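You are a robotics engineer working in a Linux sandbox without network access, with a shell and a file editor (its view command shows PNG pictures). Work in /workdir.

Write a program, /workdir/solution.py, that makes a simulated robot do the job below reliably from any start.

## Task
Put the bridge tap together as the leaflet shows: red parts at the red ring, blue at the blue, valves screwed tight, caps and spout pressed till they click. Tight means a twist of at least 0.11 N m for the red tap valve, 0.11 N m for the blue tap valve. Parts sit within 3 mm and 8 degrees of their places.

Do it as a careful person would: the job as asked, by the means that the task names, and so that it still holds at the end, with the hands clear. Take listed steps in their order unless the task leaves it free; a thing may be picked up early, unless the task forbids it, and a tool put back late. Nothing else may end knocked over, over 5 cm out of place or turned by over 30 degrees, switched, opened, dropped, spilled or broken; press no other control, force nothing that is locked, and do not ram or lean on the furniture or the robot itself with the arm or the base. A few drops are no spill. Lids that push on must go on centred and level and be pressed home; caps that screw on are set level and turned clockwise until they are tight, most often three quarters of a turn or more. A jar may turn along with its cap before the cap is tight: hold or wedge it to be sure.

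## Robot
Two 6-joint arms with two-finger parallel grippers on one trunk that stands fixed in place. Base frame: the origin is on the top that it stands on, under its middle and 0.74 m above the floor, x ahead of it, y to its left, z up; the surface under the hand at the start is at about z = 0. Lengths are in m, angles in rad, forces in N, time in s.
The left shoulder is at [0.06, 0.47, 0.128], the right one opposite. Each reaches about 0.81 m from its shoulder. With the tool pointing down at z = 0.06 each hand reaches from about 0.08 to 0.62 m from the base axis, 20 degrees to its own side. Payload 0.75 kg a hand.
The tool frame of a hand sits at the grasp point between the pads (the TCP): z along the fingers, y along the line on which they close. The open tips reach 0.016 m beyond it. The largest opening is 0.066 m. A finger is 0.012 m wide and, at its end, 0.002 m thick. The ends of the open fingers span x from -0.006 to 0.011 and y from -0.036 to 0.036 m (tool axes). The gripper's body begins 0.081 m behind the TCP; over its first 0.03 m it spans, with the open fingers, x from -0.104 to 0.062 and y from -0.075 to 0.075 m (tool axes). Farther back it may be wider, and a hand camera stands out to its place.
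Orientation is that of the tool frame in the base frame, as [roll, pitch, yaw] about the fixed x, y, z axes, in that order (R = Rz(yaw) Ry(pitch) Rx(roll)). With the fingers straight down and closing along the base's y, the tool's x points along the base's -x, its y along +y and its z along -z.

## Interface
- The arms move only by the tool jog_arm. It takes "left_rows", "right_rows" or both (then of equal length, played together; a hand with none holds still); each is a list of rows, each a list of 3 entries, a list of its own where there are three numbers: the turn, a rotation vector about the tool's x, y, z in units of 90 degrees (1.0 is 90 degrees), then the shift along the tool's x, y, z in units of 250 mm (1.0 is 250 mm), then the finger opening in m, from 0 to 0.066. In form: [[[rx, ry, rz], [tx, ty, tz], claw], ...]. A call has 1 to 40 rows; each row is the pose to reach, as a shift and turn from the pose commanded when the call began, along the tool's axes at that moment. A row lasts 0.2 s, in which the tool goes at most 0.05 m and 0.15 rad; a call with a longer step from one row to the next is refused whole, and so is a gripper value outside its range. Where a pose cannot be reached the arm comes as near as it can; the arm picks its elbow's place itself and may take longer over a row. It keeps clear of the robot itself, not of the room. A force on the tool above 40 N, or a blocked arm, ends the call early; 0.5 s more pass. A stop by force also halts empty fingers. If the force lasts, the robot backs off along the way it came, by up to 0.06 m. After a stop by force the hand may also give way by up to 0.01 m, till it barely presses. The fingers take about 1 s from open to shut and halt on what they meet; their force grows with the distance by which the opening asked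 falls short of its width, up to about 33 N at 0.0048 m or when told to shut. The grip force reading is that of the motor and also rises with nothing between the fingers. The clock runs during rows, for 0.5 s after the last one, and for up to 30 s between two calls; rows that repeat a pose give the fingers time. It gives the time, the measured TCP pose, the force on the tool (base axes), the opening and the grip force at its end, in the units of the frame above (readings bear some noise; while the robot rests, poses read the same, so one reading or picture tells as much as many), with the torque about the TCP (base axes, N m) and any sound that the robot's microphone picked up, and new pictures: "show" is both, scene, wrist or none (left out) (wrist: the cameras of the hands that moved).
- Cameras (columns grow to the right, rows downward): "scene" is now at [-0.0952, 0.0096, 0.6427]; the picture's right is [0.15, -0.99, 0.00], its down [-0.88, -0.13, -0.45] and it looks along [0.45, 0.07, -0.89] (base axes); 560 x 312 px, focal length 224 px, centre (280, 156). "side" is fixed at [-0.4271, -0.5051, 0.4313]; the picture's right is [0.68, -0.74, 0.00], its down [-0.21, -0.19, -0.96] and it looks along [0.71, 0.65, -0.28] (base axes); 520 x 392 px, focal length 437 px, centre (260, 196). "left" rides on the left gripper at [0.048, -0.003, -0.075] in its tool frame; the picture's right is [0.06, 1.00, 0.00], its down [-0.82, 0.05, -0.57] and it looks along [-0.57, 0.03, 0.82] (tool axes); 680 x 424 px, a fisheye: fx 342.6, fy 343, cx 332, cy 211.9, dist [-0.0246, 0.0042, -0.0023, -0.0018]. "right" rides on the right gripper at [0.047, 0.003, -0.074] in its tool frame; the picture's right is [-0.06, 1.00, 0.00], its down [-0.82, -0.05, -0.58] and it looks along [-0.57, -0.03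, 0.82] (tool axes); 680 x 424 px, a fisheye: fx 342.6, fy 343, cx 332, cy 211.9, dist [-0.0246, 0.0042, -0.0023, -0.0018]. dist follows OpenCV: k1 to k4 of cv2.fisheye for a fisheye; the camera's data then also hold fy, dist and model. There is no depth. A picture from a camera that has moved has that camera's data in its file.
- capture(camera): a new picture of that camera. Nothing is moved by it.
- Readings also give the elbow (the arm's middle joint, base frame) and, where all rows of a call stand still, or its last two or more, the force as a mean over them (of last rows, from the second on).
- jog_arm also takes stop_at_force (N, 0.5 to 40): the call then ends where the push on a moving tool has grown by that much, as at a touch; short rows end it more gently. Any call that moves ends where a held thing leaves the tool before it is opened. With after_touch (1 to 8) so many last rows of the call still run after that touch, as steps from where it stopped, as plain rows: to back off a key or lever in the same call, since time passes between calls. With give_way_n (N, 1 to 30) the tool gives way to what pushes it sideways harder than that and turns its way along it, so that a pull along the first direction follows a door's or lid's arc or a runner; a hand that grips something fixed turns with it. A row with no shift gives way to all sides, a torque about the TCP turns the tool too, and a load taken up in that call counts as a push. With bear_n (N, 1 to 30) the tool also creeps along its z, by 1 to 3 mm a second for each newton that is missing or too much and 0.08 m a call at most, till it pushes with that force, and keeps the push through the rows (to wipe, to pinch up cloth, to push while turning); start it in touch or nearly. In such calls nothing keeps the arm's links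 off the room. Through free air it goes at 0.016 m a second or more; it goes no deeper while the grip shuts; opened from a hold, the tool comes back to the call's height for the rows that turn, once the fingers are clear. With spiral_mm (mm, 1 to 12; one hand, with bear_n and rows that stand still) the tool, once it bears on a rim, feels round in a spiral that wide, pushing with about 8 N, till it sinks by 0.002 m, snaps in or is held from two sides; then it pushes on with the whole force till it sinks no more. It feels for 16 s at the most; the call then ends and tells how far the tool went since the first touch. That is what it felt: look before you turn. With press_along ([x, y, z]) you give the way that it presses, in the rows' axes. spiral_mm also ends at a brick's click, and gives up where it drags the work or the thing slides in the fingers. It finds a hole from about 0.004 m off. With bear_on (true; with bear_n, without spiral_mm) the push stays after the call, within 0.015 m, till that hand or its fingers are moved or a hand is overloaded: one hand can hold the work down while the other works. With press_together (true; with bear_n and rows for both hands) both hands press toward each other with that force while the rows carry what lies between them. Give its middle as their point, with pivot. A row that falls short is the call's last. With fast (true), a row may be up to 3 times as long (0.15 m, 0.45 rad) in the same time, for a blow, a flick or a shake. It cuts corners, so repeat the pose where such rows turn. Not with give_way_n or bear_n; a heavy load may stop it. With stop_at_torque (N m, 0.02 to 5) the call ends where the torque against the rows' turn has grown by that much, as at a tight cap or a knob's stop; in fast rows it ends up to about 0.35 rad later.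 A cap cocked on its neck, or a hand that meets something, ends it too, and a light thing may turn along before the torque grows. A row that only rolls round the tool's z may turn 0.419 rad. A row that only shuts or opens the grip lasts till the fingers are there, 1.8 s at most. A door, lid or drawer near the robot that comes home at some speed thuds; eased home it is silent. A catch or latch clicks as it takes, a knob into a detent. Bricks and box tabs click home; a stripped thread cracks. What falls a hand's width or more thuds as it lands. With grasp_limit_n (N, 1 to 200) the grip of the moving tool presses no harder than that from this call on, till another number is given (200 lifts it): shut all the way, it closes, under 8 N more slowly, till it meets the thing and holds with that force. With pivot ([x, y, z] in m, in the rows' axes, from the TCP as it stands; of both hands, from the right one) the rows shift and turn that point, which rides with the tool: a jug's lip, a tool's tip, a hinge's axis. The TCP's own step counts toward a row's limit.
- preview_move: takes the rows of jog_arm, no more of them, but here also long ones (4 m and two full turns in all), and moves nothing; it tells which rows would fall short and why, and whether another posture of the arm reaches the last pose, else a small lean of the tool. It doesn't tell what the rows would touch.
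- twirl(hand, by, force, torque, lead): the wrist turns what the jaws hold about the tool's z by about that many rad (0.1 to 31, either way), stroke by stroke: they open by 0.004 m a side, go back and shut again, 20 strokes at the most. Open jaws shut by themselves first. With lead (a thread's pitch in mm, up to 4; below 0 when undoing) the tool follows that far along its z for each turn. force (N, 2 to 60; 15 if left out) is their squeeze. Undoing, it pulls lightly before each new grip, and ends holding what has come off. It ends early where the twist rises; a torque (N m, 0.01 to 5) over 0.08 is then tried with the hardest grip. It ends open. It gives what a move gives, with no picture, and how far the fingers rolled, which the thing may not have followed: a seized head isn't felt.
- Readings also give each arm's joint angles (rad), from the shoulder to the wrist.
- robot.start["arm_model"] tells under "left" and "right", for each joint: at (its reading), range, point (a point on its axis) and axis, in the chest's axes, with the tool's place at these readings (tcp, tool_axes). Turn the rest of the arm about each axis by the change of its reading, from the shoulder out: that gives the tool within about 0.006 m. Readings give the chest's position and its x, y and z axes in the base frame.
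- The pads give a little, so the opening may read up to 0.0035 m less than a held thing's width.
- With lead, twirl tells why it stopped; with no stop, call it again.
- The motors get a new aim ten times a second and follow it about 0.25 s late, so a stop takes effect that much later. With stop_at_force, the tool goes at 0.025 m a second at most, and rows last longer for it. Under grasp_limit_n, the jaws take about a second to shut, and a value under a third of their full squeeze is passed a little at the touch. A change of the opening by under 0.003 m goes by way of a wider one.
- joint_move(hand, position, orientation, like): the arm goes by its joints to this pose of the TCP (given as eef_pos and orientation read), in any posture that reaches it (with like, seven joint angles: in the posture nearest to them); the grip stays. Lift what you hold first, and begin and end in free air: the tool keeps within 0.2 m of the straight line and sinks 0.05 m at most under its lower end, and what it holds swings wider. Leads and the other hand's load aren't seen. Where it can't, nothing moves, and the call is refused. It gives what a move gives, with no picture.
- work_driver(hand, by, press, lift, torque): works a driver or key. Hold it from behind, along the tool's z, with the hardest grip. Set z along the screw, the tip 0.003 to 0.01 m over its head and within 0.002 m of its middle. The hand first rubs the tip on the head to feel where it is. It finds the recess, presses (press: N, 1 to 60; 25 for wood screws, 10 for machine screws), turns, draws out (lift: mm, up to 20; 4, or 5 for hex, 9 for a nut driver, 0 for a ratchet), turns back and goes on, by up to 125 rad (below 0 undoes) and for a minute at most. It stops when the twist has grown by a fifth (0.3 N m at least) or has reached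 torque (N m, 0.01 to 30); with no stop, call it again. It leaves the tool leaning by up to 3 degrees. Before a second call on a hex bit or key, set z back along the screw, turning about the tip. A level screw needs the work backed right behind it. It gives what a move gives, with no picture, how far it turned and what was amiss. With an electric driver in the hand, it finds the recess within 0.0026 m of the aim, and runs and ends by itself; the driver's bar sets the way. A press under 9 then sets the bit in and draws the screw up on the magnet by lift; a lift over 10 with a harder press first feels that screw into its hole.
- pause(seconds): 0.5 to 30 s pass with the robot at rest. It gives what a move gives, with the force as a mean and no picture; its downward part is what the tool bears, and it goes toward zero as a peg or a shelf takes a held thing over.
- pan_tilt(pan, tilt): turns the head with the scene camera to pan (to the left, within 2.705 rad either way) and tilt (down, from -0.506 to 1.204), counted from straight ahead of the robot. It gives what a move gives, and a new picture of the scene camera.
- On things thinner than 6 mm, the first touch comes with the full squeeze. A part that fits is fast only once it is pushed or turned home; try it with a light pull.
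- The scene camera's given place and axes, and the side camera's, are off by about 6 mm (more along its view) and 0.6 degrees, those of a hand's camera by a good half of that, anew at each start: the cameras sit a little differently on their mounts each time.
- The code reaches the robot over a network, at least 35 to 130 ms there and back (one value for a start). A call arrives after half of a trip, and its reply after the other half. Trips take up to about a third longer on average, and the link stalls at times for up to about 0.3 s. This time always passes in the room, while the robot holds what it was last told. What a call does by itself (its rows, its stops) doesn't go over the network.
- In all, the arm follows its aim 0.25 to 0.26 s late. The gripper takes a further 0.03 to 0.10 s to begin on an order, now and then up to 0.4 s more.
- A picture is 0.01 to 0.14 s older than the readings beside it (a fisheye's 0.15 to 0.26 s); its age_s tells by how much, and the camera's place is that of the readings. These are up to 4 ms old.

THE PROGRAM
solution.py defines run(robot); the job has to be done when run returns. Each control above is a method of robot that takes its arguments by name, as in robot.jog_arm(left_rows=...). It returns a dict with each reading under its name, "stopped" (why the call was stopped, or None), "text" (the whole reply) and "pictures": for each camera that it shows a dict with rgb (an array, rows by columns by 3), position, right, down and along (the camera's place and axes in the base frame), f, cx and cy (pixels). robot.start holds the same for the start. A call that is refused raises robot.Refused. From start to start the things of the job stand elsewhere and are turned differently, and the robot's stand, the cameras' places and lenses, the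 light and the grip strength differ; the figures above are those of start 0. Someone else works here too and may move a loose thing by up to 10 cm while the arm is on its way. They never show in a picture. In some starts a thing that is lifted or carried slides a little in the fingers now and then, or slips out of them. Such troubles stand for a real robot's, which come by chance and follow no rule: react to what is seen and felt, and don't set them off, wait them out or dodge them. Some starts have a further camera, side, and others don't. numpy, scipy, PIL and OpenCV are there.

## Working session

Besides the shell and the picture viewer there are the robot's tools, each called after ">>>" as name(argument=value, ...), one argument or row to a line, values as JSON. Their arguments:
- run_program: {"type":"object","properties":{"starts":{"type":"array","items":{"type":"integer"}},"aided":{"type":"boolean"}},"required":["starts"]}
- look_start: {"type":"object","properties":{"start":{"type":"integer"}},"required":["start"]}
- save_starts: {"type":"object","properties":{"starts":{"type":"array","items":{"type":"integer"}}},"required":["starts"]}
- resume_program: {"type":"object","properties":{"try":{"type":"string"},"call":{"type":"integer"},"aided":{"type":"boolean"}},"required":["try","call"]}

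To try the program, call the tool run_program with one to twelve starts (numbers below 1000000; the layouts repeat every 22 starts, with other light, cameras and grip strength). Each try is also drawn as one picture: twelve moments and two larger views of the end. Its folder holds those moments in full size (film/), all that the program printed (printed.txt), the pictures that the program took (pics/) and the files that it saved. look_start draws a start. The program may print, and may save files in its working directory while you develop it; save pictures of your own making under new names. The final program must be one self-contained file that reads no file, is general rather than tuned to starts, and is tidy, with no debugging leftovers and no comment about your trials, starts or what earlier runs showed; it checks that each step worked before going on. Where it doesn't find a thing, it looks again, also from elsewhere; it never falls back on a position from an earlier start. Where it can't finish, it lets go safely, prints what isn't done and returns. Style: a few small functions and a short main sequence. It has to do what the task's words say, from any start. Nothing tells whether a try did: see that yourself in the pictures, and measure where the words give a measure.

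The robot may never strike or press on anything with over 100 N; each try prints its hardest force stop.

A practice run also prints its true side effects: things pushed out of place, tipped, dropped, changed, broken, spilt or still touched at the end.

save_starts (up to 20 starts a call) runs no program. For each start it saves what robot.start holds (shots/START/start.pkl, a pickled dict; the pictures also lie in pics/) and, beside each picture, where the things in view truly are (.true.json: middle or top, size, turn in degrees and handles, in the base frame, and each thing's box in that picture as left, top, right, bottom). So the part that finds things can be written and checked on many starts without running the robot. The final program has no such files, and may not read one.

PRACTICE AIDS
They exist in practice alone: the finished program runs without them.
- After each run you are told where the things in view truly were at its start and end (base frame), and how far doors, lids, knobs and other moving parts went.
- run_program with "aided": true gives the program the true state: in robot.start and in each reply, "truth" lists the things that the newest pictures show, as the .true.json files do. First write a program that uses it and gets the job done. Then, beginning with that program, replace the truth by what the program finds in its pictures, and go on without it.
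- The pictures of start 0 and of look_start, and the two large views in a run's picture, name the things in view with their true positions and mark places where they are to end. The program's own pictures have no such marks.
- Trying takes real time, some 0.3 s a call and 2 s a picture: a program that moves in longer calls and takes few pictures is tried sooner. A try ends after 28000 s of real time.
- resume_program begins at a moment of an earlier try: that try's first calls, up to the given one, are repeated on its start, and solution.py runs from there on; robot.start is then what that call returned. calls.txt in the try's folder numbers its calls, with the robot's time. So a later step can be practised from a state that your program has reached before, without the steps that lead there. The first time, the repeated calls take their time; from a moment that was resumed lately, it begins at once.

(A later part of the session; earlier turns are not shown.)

```bash
cd /workdir; cat src/10_geometry.py src/20_shapes.py src/22_models.py
```

```text
import contextlib
import dataclasses
import functools
import itertools

import cv2
import numpy as np
from scipy import ndimage
from scipy.spatial import KDTree
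from scipy.spatial.transform import Rotation

MM = 1e-3
DEG = np.pi / 180
UP = np.array([0.0, 0.0, 1.0])


class Trouble(Exception):
    """A step did not work out."""


# ---------------------------------------------------------------- poses (4 x 4 matrices)

def frame(place=(0, 0, 0), turn=(0, 0, 0)):
    """The pose with this origin and rotation vector; takes stacks as well."""
    place, turn = np.broadcast_arrays(np.asarray(place, float), np.asarray(turn, float))
    pose = np.zeros(place.shape[:-1] + (4, 4))
    pose[..., :3, :3] = Rotation.from_rotvec(turn.reshape(-1, 3).copy()).as_matrix().reshape(place.shape + (3,))
    pose[..., :3, 3], pose[..., 3, 3] = place, 1
    return pose


def about(axis, angle):
    return frame(turn=np.multiply.outer(angle, np.eye(3)["xyz".index(axis)]))


def inverse(pose):
    return np.linalg.inv(pose)


def origin(pose):
    return pose[..., :3, 3]


def apply(pose, points):
    """Any points through one pose, or a list of points through each of a stack of poses."""
    return np.asarray(points) @ pose[..., :3, :3].swapaxes(-1, -2) + (origin(pose) if pose.ndim == 2 else pose[..., None, :3, 3])


def nudged(pose, change, pivot=None):
    """The pose shifted by change[:3] and turned by change[3:], in its own axes or the pivot's."""
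    step = frame(change[..., :3], change[..., 3:])
    return pose @ step if pivot is None else pivot @ step @ inverse(pivot) @ pose


def difference(pose, other):
    """The change that nudges other onto pose."""
    step = inverse(other) @ pose
    return np.concatenate([origin(step), Rotation.from_matrix(step[..., :3, :3]).as_rotvec()], -1)


def raised(pose, height):
    return frame(np.multiply.outer(height, UP)) @ pose


def backed(pose, distance):
    return pose @ frame(np.multiply.outer(distance, -UP))


def dot(vectors, others):
    return np.einsum("...i,...i", vectors, others)


def length(vectors):
    return np.sqrt(dot(vectors, vectors))


def unit(vectors):
    return vectors / (length(vectors)[..., None] + 1e-12)


def bearing(vector):
    return np.arctan2(vector[..., 1], vector[..., 0])


def lean(pose):
    """The angle between a pose's z axis and the vertical."""
    return np.arccos(np.clip(pose[..., 2, 2], -1, 1))


def wrapped(angle, period=2 * np.pi):
    return (angle + period / 2) % period - period / 2


def circle(count):
    return np.arange(count) * 2 * np.pi / count


def products(*stacks):
    """Every chain of one pose from each stack."""
    return functools.reduce(lambda a, b: (a.reshape(-1, 1, 4, 4) @ b).reshape(-1, 4, 4), stacks)


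def pointing(place, heading, tilt=0.0):
    """The tool at a place, fingers down and then raised by tilt toward the heading; one pose for each combination."""
    return products(frame(place), about("z", heading), about("y", np.pi - np.asarray(tilt)))


# ---------------------------------------------------------------- shapes of the things (mm)

class Tube:
    """A surface through a run of rings, each given by its pose and radius; weight is how much its contour counts, seen end on."""

    def __init__(self, poses, radii, weight=1.0):
        self.poses, self.radii, self.weight = poses, radii, weight
        spokes = about("z", np.linspace(0, 2 * np.pi, 41))[:, :3, 0]
        self.grid = origin(poses)[:, None] + radii[:, None, None] * np.einsum("kij,nj->kni", poses[:, :3, :3], spokes)
        self.normals = np.cross(self.grid[1:, 1:] - self.grid[:-1, :-1], self.grid[1:, :-1] - self.grid[:-1, 1:])
        course = unit(np.diff(self.grid[:, 0], axis=0))
        self.sharp = dot(course[1:], course[:-1]) < 0.75

    def moved(self, pose):
        return Tube(pose @ self.poses, self.radii, self.weight)

    def outline(self, eye):
        """The mesh's edges that are silhouettes or creases from there."""
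        grid = self.grid
        front = dot(eye - grid[1:, 1:], self.normals) > 0
        along = front != np.roll(front, 1, axis=1)
        around = (front[1:] != front[:-1]) | (front[1:] & self.sharp[:, None])
        return np.concatenate([np.stack([grid[:-1, :-1], grid[1:, :-1]], 2)[along],
                               np.stack([grid[1:-1, :-1], grid[1:-1, 1:]], 2)[around]])


class Shape:
    """Tubes, and boxes given by two corners."""

    def __init__(self, tubes, boxes=()):
        self.tubes, self.boxes = tubes, boxes
        self.discs = np.concatenate([tube.poses for tube in tubes])
        self.radii = np.concatenate([tube.radii for tube in tubes])
        rims = [MM * polyline([(a, b, z), (x, b, z), (x, y, z), (a, y, z), (a, b, z)], 15) for (a, b, _), (x, y, z) in boxes]
        self.edges = np.reshape([edge for rim in rims for edge in zip(rim, rim[1:])], (-1, 2, 3))
        self.cloud = np.concatenate([tube.grid[:, :-1:3].reshape(-1, 3) for tube in tubes]
                                    + [MM * lattice(low, high, 5) for low, high in boxes if high[2] > low[2]] + rims)
        self.middle, self.size = (self.cloud.max(0) + self.cloud.min(0)) / 2, np.ptp(self.cloud, axis=0).max()

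    def outline(self, eye):
        """Evenly spread points on the contours that show from there, and their directions."""
        pieces = [tube.outline(eye) for tube in self.tubes] + [self.edges]
        weights = [tube.weight ** abs(unit(apply(inverse(tube.poses[0]), eye))[2]) for tube in self.tubes] + [0.5]
        weights = np.repeat(weights, [len(piece) for piece in pieces])
        first, last = np.concatenate(pieces).transpose(1, 0, 2)
        run = np.r_[0, np.cumsum(weights * length(unit(last - eye) - unit(first - eye)))]
        count = int(np.clip(run[-1] / 0.008, 80, 450))
        share, index = np.modf(np.interp((np.arange(count) + 0.5) * run[-1] / count, run, np.arange(len(run))))
        course = (last - first)[index.astype(int)]
        points = first[index.astype(int)] + share[:, None] * course
        rays, axes, gaps = unit(eye - points), self.discs[:, :3, 2], origin(self.discs) - points[:, None]
        reach = dot(gaps, axes) / (rays @ axes.T + 1e-9)
        hidden = ((reach > MM) & (length(rays[:, None] * reach[..., None] - gaps) < self.radii - 0.2 * MM)).any(1)
        return points[~hidden], unit(course[~hidden])


def polyline(corners, step):
    """Points along the corners, at most a step apart."""
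    corners = np.asarray(corners, float)
    legs = [np.linspace(a, b, int(length(b - a) / step) + 1, endpoint=False) for a, b in zip(corners, corners[1:])]
    return np.concatenate(legs + [corners[-1:]])


def lattice(low, high, step):
    """Points that fill a box, at most a step apart."""
    ticks = [np.linspace(a, b, int(np.ceil((b - a) / step)) + 1) for a, b in zip(low, high)]
    return np.array(list(itertools.product(*ticks)))


def lathe(profile, pose=np.eye(4), weight=1.0):
    """A turned piece from its (radius, height) pairs."""
    radii, heights = polyline(profile, 4).T * MM
    return Tube(pose @ frame(np.outer(heights, UP)), radii, weight)


POSTS = {"blue": frame([0.075, 0, 0.0862]), "red": frame([-0.075, 0, 0.0862])}
SOCKET = frame([0, 0, 0.0942])
BODY = Shape([lathe([(27.3, -43), (27.3, -40.7), (20, -36)], post, 0.6) for post in POSTS.values()]
             + [lathe([(19, -36), (19, -10)], post, 0) for post in POSTS.values()]
             + [lathe([(20.1, -10), (20.1, 0), (10.3, 0), (10.3, -1)], post) for post in POSTS.values()]
             + [lathe([(16, -2), (16, 0), (9.35, 0), (9.35, -1)], SOCKET), lathe([(16, -40), (16, -2)], SOCKET, 0),
                lathe([(10, -60), (10, 60)], frame([0, 0, 0.063], [0, np.pi / 2, 0]), 0)],
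             [((-135, -80, 0), (135, 80, 38.8))])
RING = Shape([lathe([(20, -20), (20, -8)])])
BOARD = Shape([lathe([(11, 41), (10.5, 41), (10.5, 40)], frame([x, 0.085, 0])) for x in (-0.045, 0.045)]
              + [lathe([(3, 9), (3, 24), (0, 24)], frame([x, -0.085, 0])) for x in (-0.05, 0.05)],
              [((-125, -150, 9), (125, 150, 9)), ((-90, 60, 9), (90, 110, 41))])
VALVE = Shape([lathe([(0, 0), (6.3, 0), (8.1, 2), (8.2, 12)]), lathe([(8.2, 12), (8.2, 19), (9.6, 20), (9.6, 28)]),
               lathe([(9.6, 28), (12, 28), (12, 40), (11, 40)], weight=0),
               lathe([(11, 40), (10.4, 40), (10.4, 48), (9.6, 50), (7.8, 51), (3.8, 51)]),
               lathe([(3.9, 51), (3.9, 80), (3.5, 81.3), (2.7, 82), (0, 82)])])
SHROUD = Shape([lathe([(13.7, 1), (13.7, 0), (19, 0), (18.5, 17), (16.5, 22), (12, 25), (8, 26)]),
                lathe([(8, 26), (4.7, 26), (4.7, 25)], weight=5), lathe([(4.7, 26), (0, 26)]), lathe([(0, 0), (13.7, 0)])])
HEAD = Shape([lathe([(4.4, 1), (4.4, 0), (10, 0), (11.2, 3), (10.5, 16), (8.8, 20), (4.4, 20), (4.4, 19)]),
              lathe([(0, 0), (4.4, 0)]), lathe([(4.4, 20), (0, 20)])]
             + [lathe([(3.2, 11), (3, 18), (4.9, 25), (4.6, 27), (3, 29), (0, 29)],
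                      about("z", turn) @ frame([0, 0, 0.013], [0, np.pi / 2, 0])) for turn in circle(4) + np.pi / 4])
CAP = Shape([lathe([(4.2, 1), (4.2, 0), (9.4, 0), (9.4, 10.3), (8.2, 13), (4.9, 14.7), (0, 15.2)]), lathe([(0, 0), (4.2, 0)])])
ARCH = frame([0, -0.055, 0.112]) @ about("x", np.linspace(0, np.pi, 40)) @ frame([0, 0.055, 0])
SPOUT = Shape([lathe([(0, 0), (7, 0), (8.5, 1.5), (8.5, 25), (14, 25), (14, 37), (9, 42)], weight=2), lathe([(9, 42), (9, 112)]),
               Tube(ARCH, np.full(len(ARCH), 0.009)), lathe([(9, 0), (9, 7), (10.5, 7), (10.5, 26), (0, 26)], ARCH[-1])])
STAND = Shape([lathe([(10, 25), (9.5, 25), (9.5, 24)])],
              [((-165, -245, -5), (85, 55, -5)), ((-20, -20, -5), (20, 20, 25)), ((-12, -122, -5), (12, -98, 86))])
SPOUT_ON_STAND = Shape(SPOUT.tubes, STAND.boxes)

FINGER_EDGES = MM * np.array([[(14.3, 15.3, -15.7), (7.3, 1.2, 18.1)], [(7.3, 0.1, 16.0), (-1.3, 0.1, 15.9)],
                              [(-2.0, 0.1, 15.7), (-24.1, 6.2, -45.1)], [(6.8, 3.8, -26.1), (8.5, 7.0, -40.9)],
                              [(9.7, 6.6, -43.6), (15.5, 7.1, -49.6)], [(15.5, 7.9, -55.8), (3.5, 7.6, -55.9)]])
FINGER_COVER = MM * polyline([(-2, 0, 17), (7, 0, 19), (15, 15, -15), (19, 25, -28), (22, 45, -36), (22, 150, -36),
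                              (-100, 150, -90), (-42, 10, -90), (-24, 6, -45), (-2, 0, 17)], 8)


class Fingers:
    """The edges of the open fingers, in the tool's frame."""

    def __init__(self, opening):
        self.opening = opening

    def outline(self, eye):
        counts = (14, 6, 20, 5, 5, 6)
        points = np.concatenate([np.linspace(*edge, 2 * n + 1)[1::2] for edge, n in zip(FINGER_EDGES, counts)])
        course = np.repeat(unit(FINGER_EDGES[:, 1] - FINGER_EDGES[:, 0]), counts, axis=0)
        return [np.concatenate([half, half * (1, -1, 1)]) for half in (points + (0, self.opening / 2, 0), course)]


HAND_BOXES = [((-15, -75, -98), (15, 75, -72)), ((20, -10, -88), (62, 10, -72)), ((-112, -22, -135), (-65, 22, -92)),
              ((-65, -12, -128), (-20, 12, -85)), ((-35, -30, -230), (20, 30, -110))]


def hand_cloud(opening):
    """Points all over a hand, in the tool's frame."""
    back = np.r_[0:24:4, 24:90:9]
    low, high, thick = (np.interp(back, (0, 32, 66, 88), run) for run in ((-2, -14, -26, -20), (7, 15, 26, 20), (2, 15, 27, 35)))
    corners = itertools.product((low, (low + high) / 2, high), (back / 10, thick))
    finger = MM * np.concatenate([np.c_[x, y, 16 - back] for x, y in corners]) + (0, opening / 2, 0)
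    return np.concatenate([finger, finger * (1, -1, 1)] + [MM * lattice(*box, 24) for box in HAND_BOXES])


class Kind:
    """A kind of part: how it may lie, how it is held and how it goes on. Measures are given in mm and degrees.

    It is held across the z axis of the pose hold, where it has that width, with the fingertips reaching past by bite. Its
    foot goes to the height seat; higher by entry it meets what it goes on, and higher by lift it is well clear.
    """

    def __init__(self, name, shape, tips, width, hold, seat, entry, lift, turns=24, bite=4, coloured=False, clicks=False):
        self.name, self.shape, self.coloured, self.clicks = name, shape, coloured, clicks
        self.width, self.opening, self.entry, self.lift = MM * np.array([width, width + 18, entry, lift])
        self.tips = DEG * np.array(tips)
        self.seats = level(seat) @ about("z", circle(turns) + np.pi / 4 * (turns == 4))
        grasps = pointing((0, 0, 0), circle(turns), np.arange(-30, 151, 10) * DEG)
        slant = np.sin(lean(grasps))
        self.grasps = hold @ backed(raised(grasps, 0.0018 * slant), MM * (16 - bite - 4 * slant ** 4)) @ frame([-0.0025, 0, 0])
        self.tilts = np.pi - lean(self.grasps)


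def level(height):
    return frame(MM * height * UP)


BALANCE = ARCH[16]  # right over the spout's centre of mass: held anywhere else, its weight turns it between the pads
VALVES = Kind("valve", VALVE, tips=(0, 90), width=22.5, hold=level(37), seat=-22, entry=22, lift=42, coloured=True)
SHROUDS = Kind("shroud", SHROUD, tips=(0, 25, 90, 180), width=38, hold=level(12), seat=0, entry=30, lift=68)
HEADS = Kind("cross head", HEAD, tips=(0, 28, 180), width=25, hold=level(10), seat=26, entry=28, lift=42, turns=4)
CAPS = Kind("cap", CAP, tips=(0, 90, 137, 180), width=19, hold=level(8.5), seat=46, entry=9, lift=23, coloured=True, clicks=True)
SPOUTS = Kind("spout", SPOUT, tips=(0, -90, 90), width=16, hold=BALANCE, seat=-25, entry=25, lift=50, bite=12, clicks=True)
KINDS = (VALVES, SHROUDS, HEADS, CAPS, SPOUTS)


@dataclasses.dataclass(eq=False)
class Part:
    kind: Kind
    colour: str
    pose: np.ndarray
    fast: bool = False

    @property
    def middle(self):
        return apply(self.pose, self.kind.shape.middle)

    @property
    def cloud(self):
        return apply(self.pose, self.kind.shape.cloud)
```

```bash
cd /workdir; cat src/30_view.py src/35_search.py
```

```text
# ---------------------------------------------------------------- pictures

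SEEN = 0.3  # the least quality of a fit that shows a part to be there


def camera_pose(picture):
    axes = np.transpose([picture["right"], picture["down"], picture["along"]])
    return frame(picture["position"], Rotation.from_matrix(axes).as_rotvec())


def sample(image, pixels, method=cv2.INTER_LINEAR):
    pixels = np.asarray(pixels, np.float32)
    values = cv2.remap(image, pixels.reshape(-1, pixels.shape[-2], 2), None, method)
    return values.reshape(pixels.shape[:-1] + image.shape[2:])


class View:
    """A picture, the pose of its camera, its edges and the part of it that nothing hides."""

    def __init__(self, picture, pose):
        self.lens, self.pose, self.blurred = picture, pose, {}
        self.play = 1.5  # pixels by which the pose may be off
        self.focus = np.float32([picture["f"], picture.get("fy", picture["f"])])
        self.centre = np.float32([picture["cx"], picture["cy"]])
        rgb = np.asarray(picture["rgb"], np.float32)
        self.rgb = rgb / max(np.percentile(rgb.mean(2), 70), 1)
        light = np.log(cv2.GaussianBlur(self.rgb, (0, 0), 0.7).mean(2) + 0.5)
        colour = np.log(cv2.GaussianBlur(self.rgb, (0, 0), 1.2) + 0.25)
        self.features = np.dstack([1.5 * light, 4 * (colour[..., 0] - colour[..., 1]), 3 * (colour[..., 1] - colour[..., 2])])
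        self.slopes = [cv2.Sobel(self.features, -1, *order, scale=1 / 8) for order in ((1, 0), (0, 1))]
        self.free = np.pad(np.ones(np.array(light.shape) - 6, np.float32), 3)
        self.grid = np.dstack(np.indices(light.shape)[::-1])
        if "dist" in picture:
            self.free *= length(self.grid - self.centre) < picture["f"]

    def widening(self, angle):
        return np.polyval(np.float32([*self.lens["dist"][::-1], 1]), np.minimum(angle, 1.3) ** 2)

    def pixels(self, points):
        x, y, z = np.float32(np.tensordot(self.pose[:3, :3], points - origin(self.pose), (0, -1)))
        aside = np.sqrt(x * x + y * y) + 1e-9
        angle = np.arctan2(aside, z)
        scale = (angle * self.widening(angle) if "dist" in self.lens else np.tan(np.minimum(angle, 1.5))) / aside
        return np.stack([centre + focus * scale * part for centre, focus, part in zip(self.centre, self.focus, (x, y))], -1)

    def places(self, pixels, height):
        """Where the pixels' rays meet a level plane."""
        offsets = (np.asarray(pixels) - self.centre) / self.focus
        angle = np.arctan(length(offsets))[..., None]
        for _ in range(6 * ("dist" in self.lens)):
            angle = length(offsets)[..., None] / self.widening(angle)
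        rays = np.concatenate([unit(offsets) * np.sin(angle), np.cos(angle)], -1) @ self.pose[:3, :3].T
        return origin(self.pose) + rays * (height - self.pose[2, 3]) / np.minimum(rays[..., 2:], -0.01)

    def painted(self, shape, pose):
        """A drawing of a shape with a number for each tube, odd where it would mirror the ceiling."""
        faces = []
        for index, tube in enumerate(shape.tubes):
            grid, normals = apply(pose, tube.grid), unit(tube.normals) @ pose[:3, :3].T
            pixels, sight = self.pixels(grid), (grid[1:, 1:] + grid[:-1, :-1]) / 2 - origin(self.pose)
            corners = np.stack([pixels[1:, 1:], pixels[1:, :-1], pixels[:-1, :-1], pixels[:-1, 1:]], 2)
            facing = dot(sight, normals)
            numbers = 2 * index + 2 + (sight[..., 2] > 2 * facing * normals[..., 2])
            faces += zip(length(sight)[facing < 0], numbers[facing < 0].tolist(), (16 * corners[facing < 0]).astype(np.int32))
        drawing = np.zeros(self.free.shape, np.uint8)
        for _, number, corners in sorted(faces, key=lambda face: -face[0]):
            cv2.fillConvexPoly(drawing, corners, number, shift=4)
        return drawing

    def hide(self, drawing, margin=3):
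        self.free[ndimage.binary_dilation(drawing, iterations=margin)] = 0
        self.blurred = {}

    def tints(self):
        """Masks of what is red, blue or grey beside the wood of the bench."""
        colour = np.log(cv2.GaussianBlur(self.rgb, (0, 0), self.focus[0] / 270) + 0.1)
        warmth = colour[..., :1] - colour[..., 1:]
        distance = length(self.places(self.grid, 0) - (0.25, 0, 0))[self.free > 0]
        wood = np.median(warmth[self.free > 0][distance <= max(0.55, np.percentile(distance, 25))], 0)
        redness, warmth = np.moveaxis(warmth - wood, -1, 0)
        blue = warmth < -0.72
        return {"red": redness > 0.38, "blue": blue, "grey": (warmth < -0.22) & ~ndimage.binary_dilation(blue, iterations=3)}

    def edges(self, blur):
        """The edges' strength and direction, as vectors of the doubled angle."""
        if not self.blurred:
            x, y = self.slopes
            xx, xy, yy = dot(x, x), dot(x, y), dot(y, y)
            self.blurred[0] = np.dstack([xx - yy, 2 * xy]) * (self.free / (xx + yy + 0.05 ** 2))[..., None]
        if blur not in self.blurred:
            self.blurred[blur] = cv2.GaussianBlur(self.blurred[0], (0, 0), blur)
        return self.blurred[blur]

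    def agreement(self, pixels, courses, blur):
        """How well contours through these pixels, in these directions, lie on the edges."""
        x, y = np.moveaxis(courses, -1, 0)
        return np.einsum("...ni,i...n", sample(self.edges(blur), pixels), np.array([y * y - x * x, -2 * x * y])) / x.shape[-1]

    def nearest_edges(self, pixels, normals, reach):
        """For each contour point, how far along its normal the best edge lies, and how clear it is."""
        steps = np.arange(-reach, reach + 0.1, 0.25)
        probes = pixels[:, None] + normals[:, None] * steps[:, None]
        slope = length(sum(sample(self.slopes[i], probes, cv2.INTER_CUBIC) * normals[:, i, None, None] for i in (0, 1)))
        peaks = np.pad((slope[:, 1:-1] > slope[:, :-2]) & (slope[:, 1:-1] >= slope[:, 2:]), ((0, 0), (1, 1)))
        clear = peaks * sample(self.free, probes) * slope ** 2 / (slope ** 2 + 0.04 ** 2)
        best = (clear * np.sqrt(slope) * np.exp(-(steps / reach) ** 2)).argmax(1)
        return steps[best], clear[np.arange(len(best)), best]


class Fit:
    """The pose near a guess at which a shape's contours lie on the edges of some views.

    spread is the guess's uncertainty in mm and degrees, along the guess's axes or the pivot's. change holds how far the
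    pose is off the guess in units of that, and then how far two views' pictures are shifted against each other.
    quality is the share of the visible contour that has found an edge.
    """

    def __init__(self, views, shape, guess, spread, pivot=None):
        self.views, self.shape, self.guess, self.pivot = views, shape, guess, pivot
        self.spread = np.multiply(spread, np.repeat([MM, DEG], 3))
        self.change = np.zeros(8)
        self.search()
        for reach in (4, 3, 2, 2):
            self.refine(reach)

    @property
    def pose(self):
        return nudged(self.guess, self.change[:6] * self.spread, self.pivot)

    def contour(self, view):
        """The contour's pixels, its directions, and the pixels' motion for each unit of change."""
        pose = self.pose
        points, course = self.shape.outline(origin(inverse(pose) @ view.pose))
        pixels = view.pixels(apply(pose, points))
        courses = unit(view.pixels(apply(pose, points + 1e-4 * course)) - pixels)
        near = nudged(self.guess, (self.change[:6] + 0.01 * np.eye(6)) * self.spread, self.pivot)
        play = view.play * ((view is self.views[0]) - (view is self.views[-1])) * np.eye(2)[:, None] * np.ones(pixels.shape)
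        motion = np.float32(np.r_[100 * (view.pixels(apply(near, points)) - pixels), play])
        return np.float32(pixels + np.tensordot(self.change[6:], play, 1)), courses, motion

    def search(self, count=1000):
        """Evolves a crowd of poses on ever sharper edges."""
        random = np.random.default_rng(0)
        crowd = random.normal(size=(2 * count, 8))
        pixels, _, motion = self.contour(self.views[0])
        coarsest = np.clip(np.round(min(length(pixels.std(0)), length(motion).max()) / 5), 2, 8)
        for blur in np.minimum((8, 8, 4, 4, 4, 2, 2, 2, 1, 1), coarsest):
            score = 0
            for view in self.views:
                pixels, courses, motion = self.contour(view)
                score += view.agreement(pixels + np.tensordot(np.float32(crowd - self.change), motion, 1), courses, blur)
            best = crowd[np.argsort(-score * np.exp(-0.01 * (crowd ** 2).sum(1)))[:count // 20]]
            self.change = best[0]
            a, b, c = random.choice(best, (3, count))
            young = a + (b - c) * random.uniform(0, 0.75, (count, 1)) + random.normal(0, 0.01 * blur, (count, 8))
            crowd = np.concatenate([best, young])

    def matches(self, view, reach):
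        pixels, courses, motion = self.contour(view)
        normals = courses[:, ::-1] * (1, -1)
        return dot(motion, normals).T, sample(view.free, pixels), *view.nearest_edges(pixels, normals, reach)

    def refine(self, reach):
        effect, free, gaps, clear = map(np.concatenate, zip(*(self.matches(view, reach) for view in self.views)))
        step = np.zeros(8)
        for _ in range(8):
            weights = clear / (1 + (3 * (gaps - effect @ step) / reach) ** 2)
            certainty = effect.T @ (effect * weights[:, None]) / 4 + np.eye(8)
            step = np.linalg.solve(certainty, effect.T @ (weights * gaps) / 4 - self.change)
        self.change = self.change + step
        self.doubt = np.linalg.inv(certainty)[:6, :6] * np.outer(self.spread, self.spread)
        self.quality = weights.sum() / max(free.sum(), 0.2 * len(free))


def best_fit(views, shape, guess, spread, pivot=None, others=()):
    """A fit near the guess, or one farther off if that is clearly better; after a poor one the other guesses are tried too."""
    near = Fit(views, shape, guess, spread, pivot)
    strained = length(near.change) > 3.5
    guesses = [guess, *others] if strained or near.quality < 0.42 else [guess]
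    far = max((Fit(views, shape, guess, np.multiply(spread, 3), pivot) for guess in guesses), key=lambda fit: fit.quality)
    return far if far.quality > near.quality * (1 if strained else 1.18) else near


# ---------------------------------------------------------------- finding things in pictures

@dataclasses.dataclass(eq=False)
class Spot:
    """A patch of a picture that may be a part."""
    view: View
    colour: str
    pixels: np.ndarray
    height: float = 0.02

    def at(self, height):
        return self.view.places(self.pixels.mean(0), np.expand_dims(height, -1))

    @property
    def place(self):
        return self.at(self.height)

    def shows(self, part):
        eye = origin(self.view.pose)
        return length(np.cross(part.cloud - eye, unit(self.place - eye))).min() < 0.005 + 0.01 * eye[2]


def disc(view, radius):
    return cv2.getStructuringElement(cv2.MORPH_ELLIPSE, (2 * max(int(radius * view.focus[0] / view.pose[2, 3]), 1) + 1,) * 2)


def bulky(view):
    """The mask of what is neither wood nor small enough for a part."""
    foreign = ndimage.binary_fill_holes(ndimage.binary_closing(sum(view.tints.values()), iterations=2))
    core = cv2.morphologyEx(np.uint8(foreign), cv2.MORPH_OPEN, disc(view, 0.027))
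    return (cv2.dilate(core, disc(view, 0.009)) > 0) & foreign


def shiny(view):
    """The mask of what is light and near a glint."""
    light = view.rgb.max(2)
    glints = (light > 1.35) & (cv2.morphologyEx(light, cv2.MORPH_TOPHAT, disc(view, 0.007)) > 0.45)
    return (cv2.dilate(np.uint8(glints), disc(view, 0.015)) > 0) & (light > 0.5)


def spots_in(view):
    """The small patches of red or blue that have the bench under them, and the shiny grey ones."""
    spots, large = [], bulky(view)
    for colour, mask in view.tints.items():
        grey = colour == "grey"
        mask = mask & (view.free > 0) & (shiny(view) & ~large if grey else True)
        labels, count = ndimage.label(cv2.dilate(np.uint8(mask), disc(view, 0.008 if grey else 0.003)))
        for label in range(1, count + 1):
            patch = (labels == label) & mask
            spot = Spot(view, colour, np.argwhere(patch)[:, ::-1])
            size = np.sqrt(len(spot.pixels)) * length(spot.place - origin(view.pose)) / view.focus[0]
            stands = not sample(np.uint8(large), view.pixels(spot.at([0, 0.03, 0.06]) * (1, 1, 0))).all()
            if 0.006 < size < (0.1 if grey else 0.04) and view.rgb[patch].max() > 0.4 and stands:
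                spots.append(spot)
    return spots


def scan(view, shape, turns, places):
    """For each turn the place at which the contour lies best on the picture's edges; the best poses come first."""
    found = []
    for turn in turns:
        points, course = shape.outline(apply(inverse(turn), origin(view.pose) - places.mean(0)))
        pixels, ahead = (view.pixels(apply(turn, points + step * course)[::max(len(points) // 60, 1)] + places[:, None])
                         for step in (0, MM))
        scores = view.agreement(pixels, unit(ahead - pixels), 2)
        found.append((scores.max(), frame(places[scores.argmax()]) @ turn))
    return [pose for _, pose in sorted(found, key=lambda entry: -entry[0])]


def find_fixture(view, shape, height, known):
    """The pose of a large thing that stands level anywhere before the robot; None if it is still at its known pose."""
    guesses = scan(view, shape, about("z", circle(60)), lattice((0.05, -0.45, height), (0.5, 0.55, height), 0.012))
    fit = functools.partial(Fit, [view], shape, spread=(5, 5, 5, 0.5, 0.5, 3))
    best = max(map(fit, guesses[:8]), key=lambda fit: fit.quality)
    if known is not None:
        change = difference(best.pose, known)
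        if length(change[:2]) < 0.025 and abs(wrapped(change[5], np.pi)) < 4 * DEG or best.quality < fit(known).quality - 0.02:
            return None
    return best.pose


def attitudes(shape, tip):
    """The ways in which a shape can lie tipped so far, turned about its middle."""
    spins = {HEAD: circle(24)[:6], SPOUT: circle(1 if tip else 36)}.get(shape, 0)
    return products(about("z", circle(int(1 + 23 * abs(np.sin(tip))))), about("y", tip), about("z", spins), frame(-shape.middle))


def likeness(fit, spots):
    """How well a fitted shape accounts for the colours about a spot, summed over the views."""
    total = 0
    for view, spot in zip(fit.views, spots):
        drawing = view.painted(fit.shape, fit.pose)
        near = (length(view.grid - spot.pixels.mean(0)) < 100) & (view.free > 0)
        numbers, looks = drawing[near], (view.features[near] - np.median(view.features[near], 0)) * (0.55, 1, 1)
        explained = sum((looks[numbers == n].sum(0) ** 2).sum() / (numbers == n).sum() for n in np.unique(numbers[numbers > 0]))
        total += explained * (drawing[tuple(spot.pixels.T[::-1])] > 0).mean() ** 2
    return total * fit.quality ** 1.5 * (1.25 if lean(fit.pose) < 6 * DEG else 1)


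def shows_mouth(spot):
    """Whether there is a dark hole in a coloured spot."""
    view = spot.view
    inside = cv2.fillConvexPoly(np.zeros(view.free.shape, np.uint8), cv2.convexHull(spot.pixels), 1)
    light = cv2.GaussianBlur(view.rgb, (0, 0), 1).max(2) * inside
    dark = cv2.morphologyEx(light, cv2.MORPH_BLACKHAT, disc(view, 0.007)) > 0.4 * (light + 0.1)
    return (dark & ndimage.binary_erosion(inside, iterations=3)).any()


def same_spot(spots, others, wanted):
    """A spot from each of two views that show one thing near a place, with their height set; none if there are none."""
    pairs = [(0.1, [])]
    for pair in itertools.product(spots, others):
        a, b = (spot.at(np.arange(0, 0.2, 0.002)) for spot in pair)
        best = length(a - b).argmin()
        if pair[0].colour == pair[1].colour and 0.1 < len(pair[0].pixels) / len(pair[1].pixels) < 10:
            miss = 2 * length(a - b)[best] + length((a - wanted) * (1, 1, 0.4))[best]
            pairs.append((miss, [dataclasses.replace(spot, height=a[best, 2]) for spot in pair]))
    return min(pairs, key=lambda entry: entry[0])[1]


def recognise(spots):
    """The part that two spots show, or None."""
    colour, mouth, large = spots[0].colour, any(map(shows_mouth, spots)), np.ptp(spots[0].pixels, axis=0).max() > 140
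    views, fits = [spot.view for spot in spots], []
    for kind, tip in [(kind, tip) for kind in KINDS for tip in kind.tips if kind.coloured == (colour != "grey")]:
        if kind is CAPS and (tip == 0 if mouth else tip > 2) or kind is SPOUTS and not large:
            continue
        shape, turns = kind.shape, attitudes(kind.shape, tip)
        for spot in spots:
            middle = spot.at(max(spot.height - 0.005, -apply(turns[0], shape.cloud)[:, 2].min()))
            guess = scan(spot.view, shape, turns, middle + shape.size * lattice((-0.5, -0.5, 0), (0.5, 0.5, 0), 0.035))[0]
            fit = Fit(views, shape, guess, (3, 3, 4) + (6 if tip % np.pi else 3,) * 2 + (6,), guess @ frame(shape.middle))
            favour = 1.4 if kind is VALVES else 1  # its collar alone looks much like a cap
            fits.append((favour * likeness(fit, spots), kind, fit))
    score, kind, fit = max(fits, key=lambda entry: entry[0])
    if lean(fit.pose) < 12 * DEG and kind is not VALVES:
        fit = Fit(views, kind.shape, frame(origin(fit.pose), bearing(fit.pose[:, 0]) * UP), (2, 2, 2, 0.1, 0.1, 3))
    elif kind is SPOUTS:
        fit = best_fit(views, SPOUT, fit.pose, (3, 3, 3, 4, 4, 8))
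    return Part(kind, colour, fit.pose) if fit.quality > 0.22 and score > 80 else None
```

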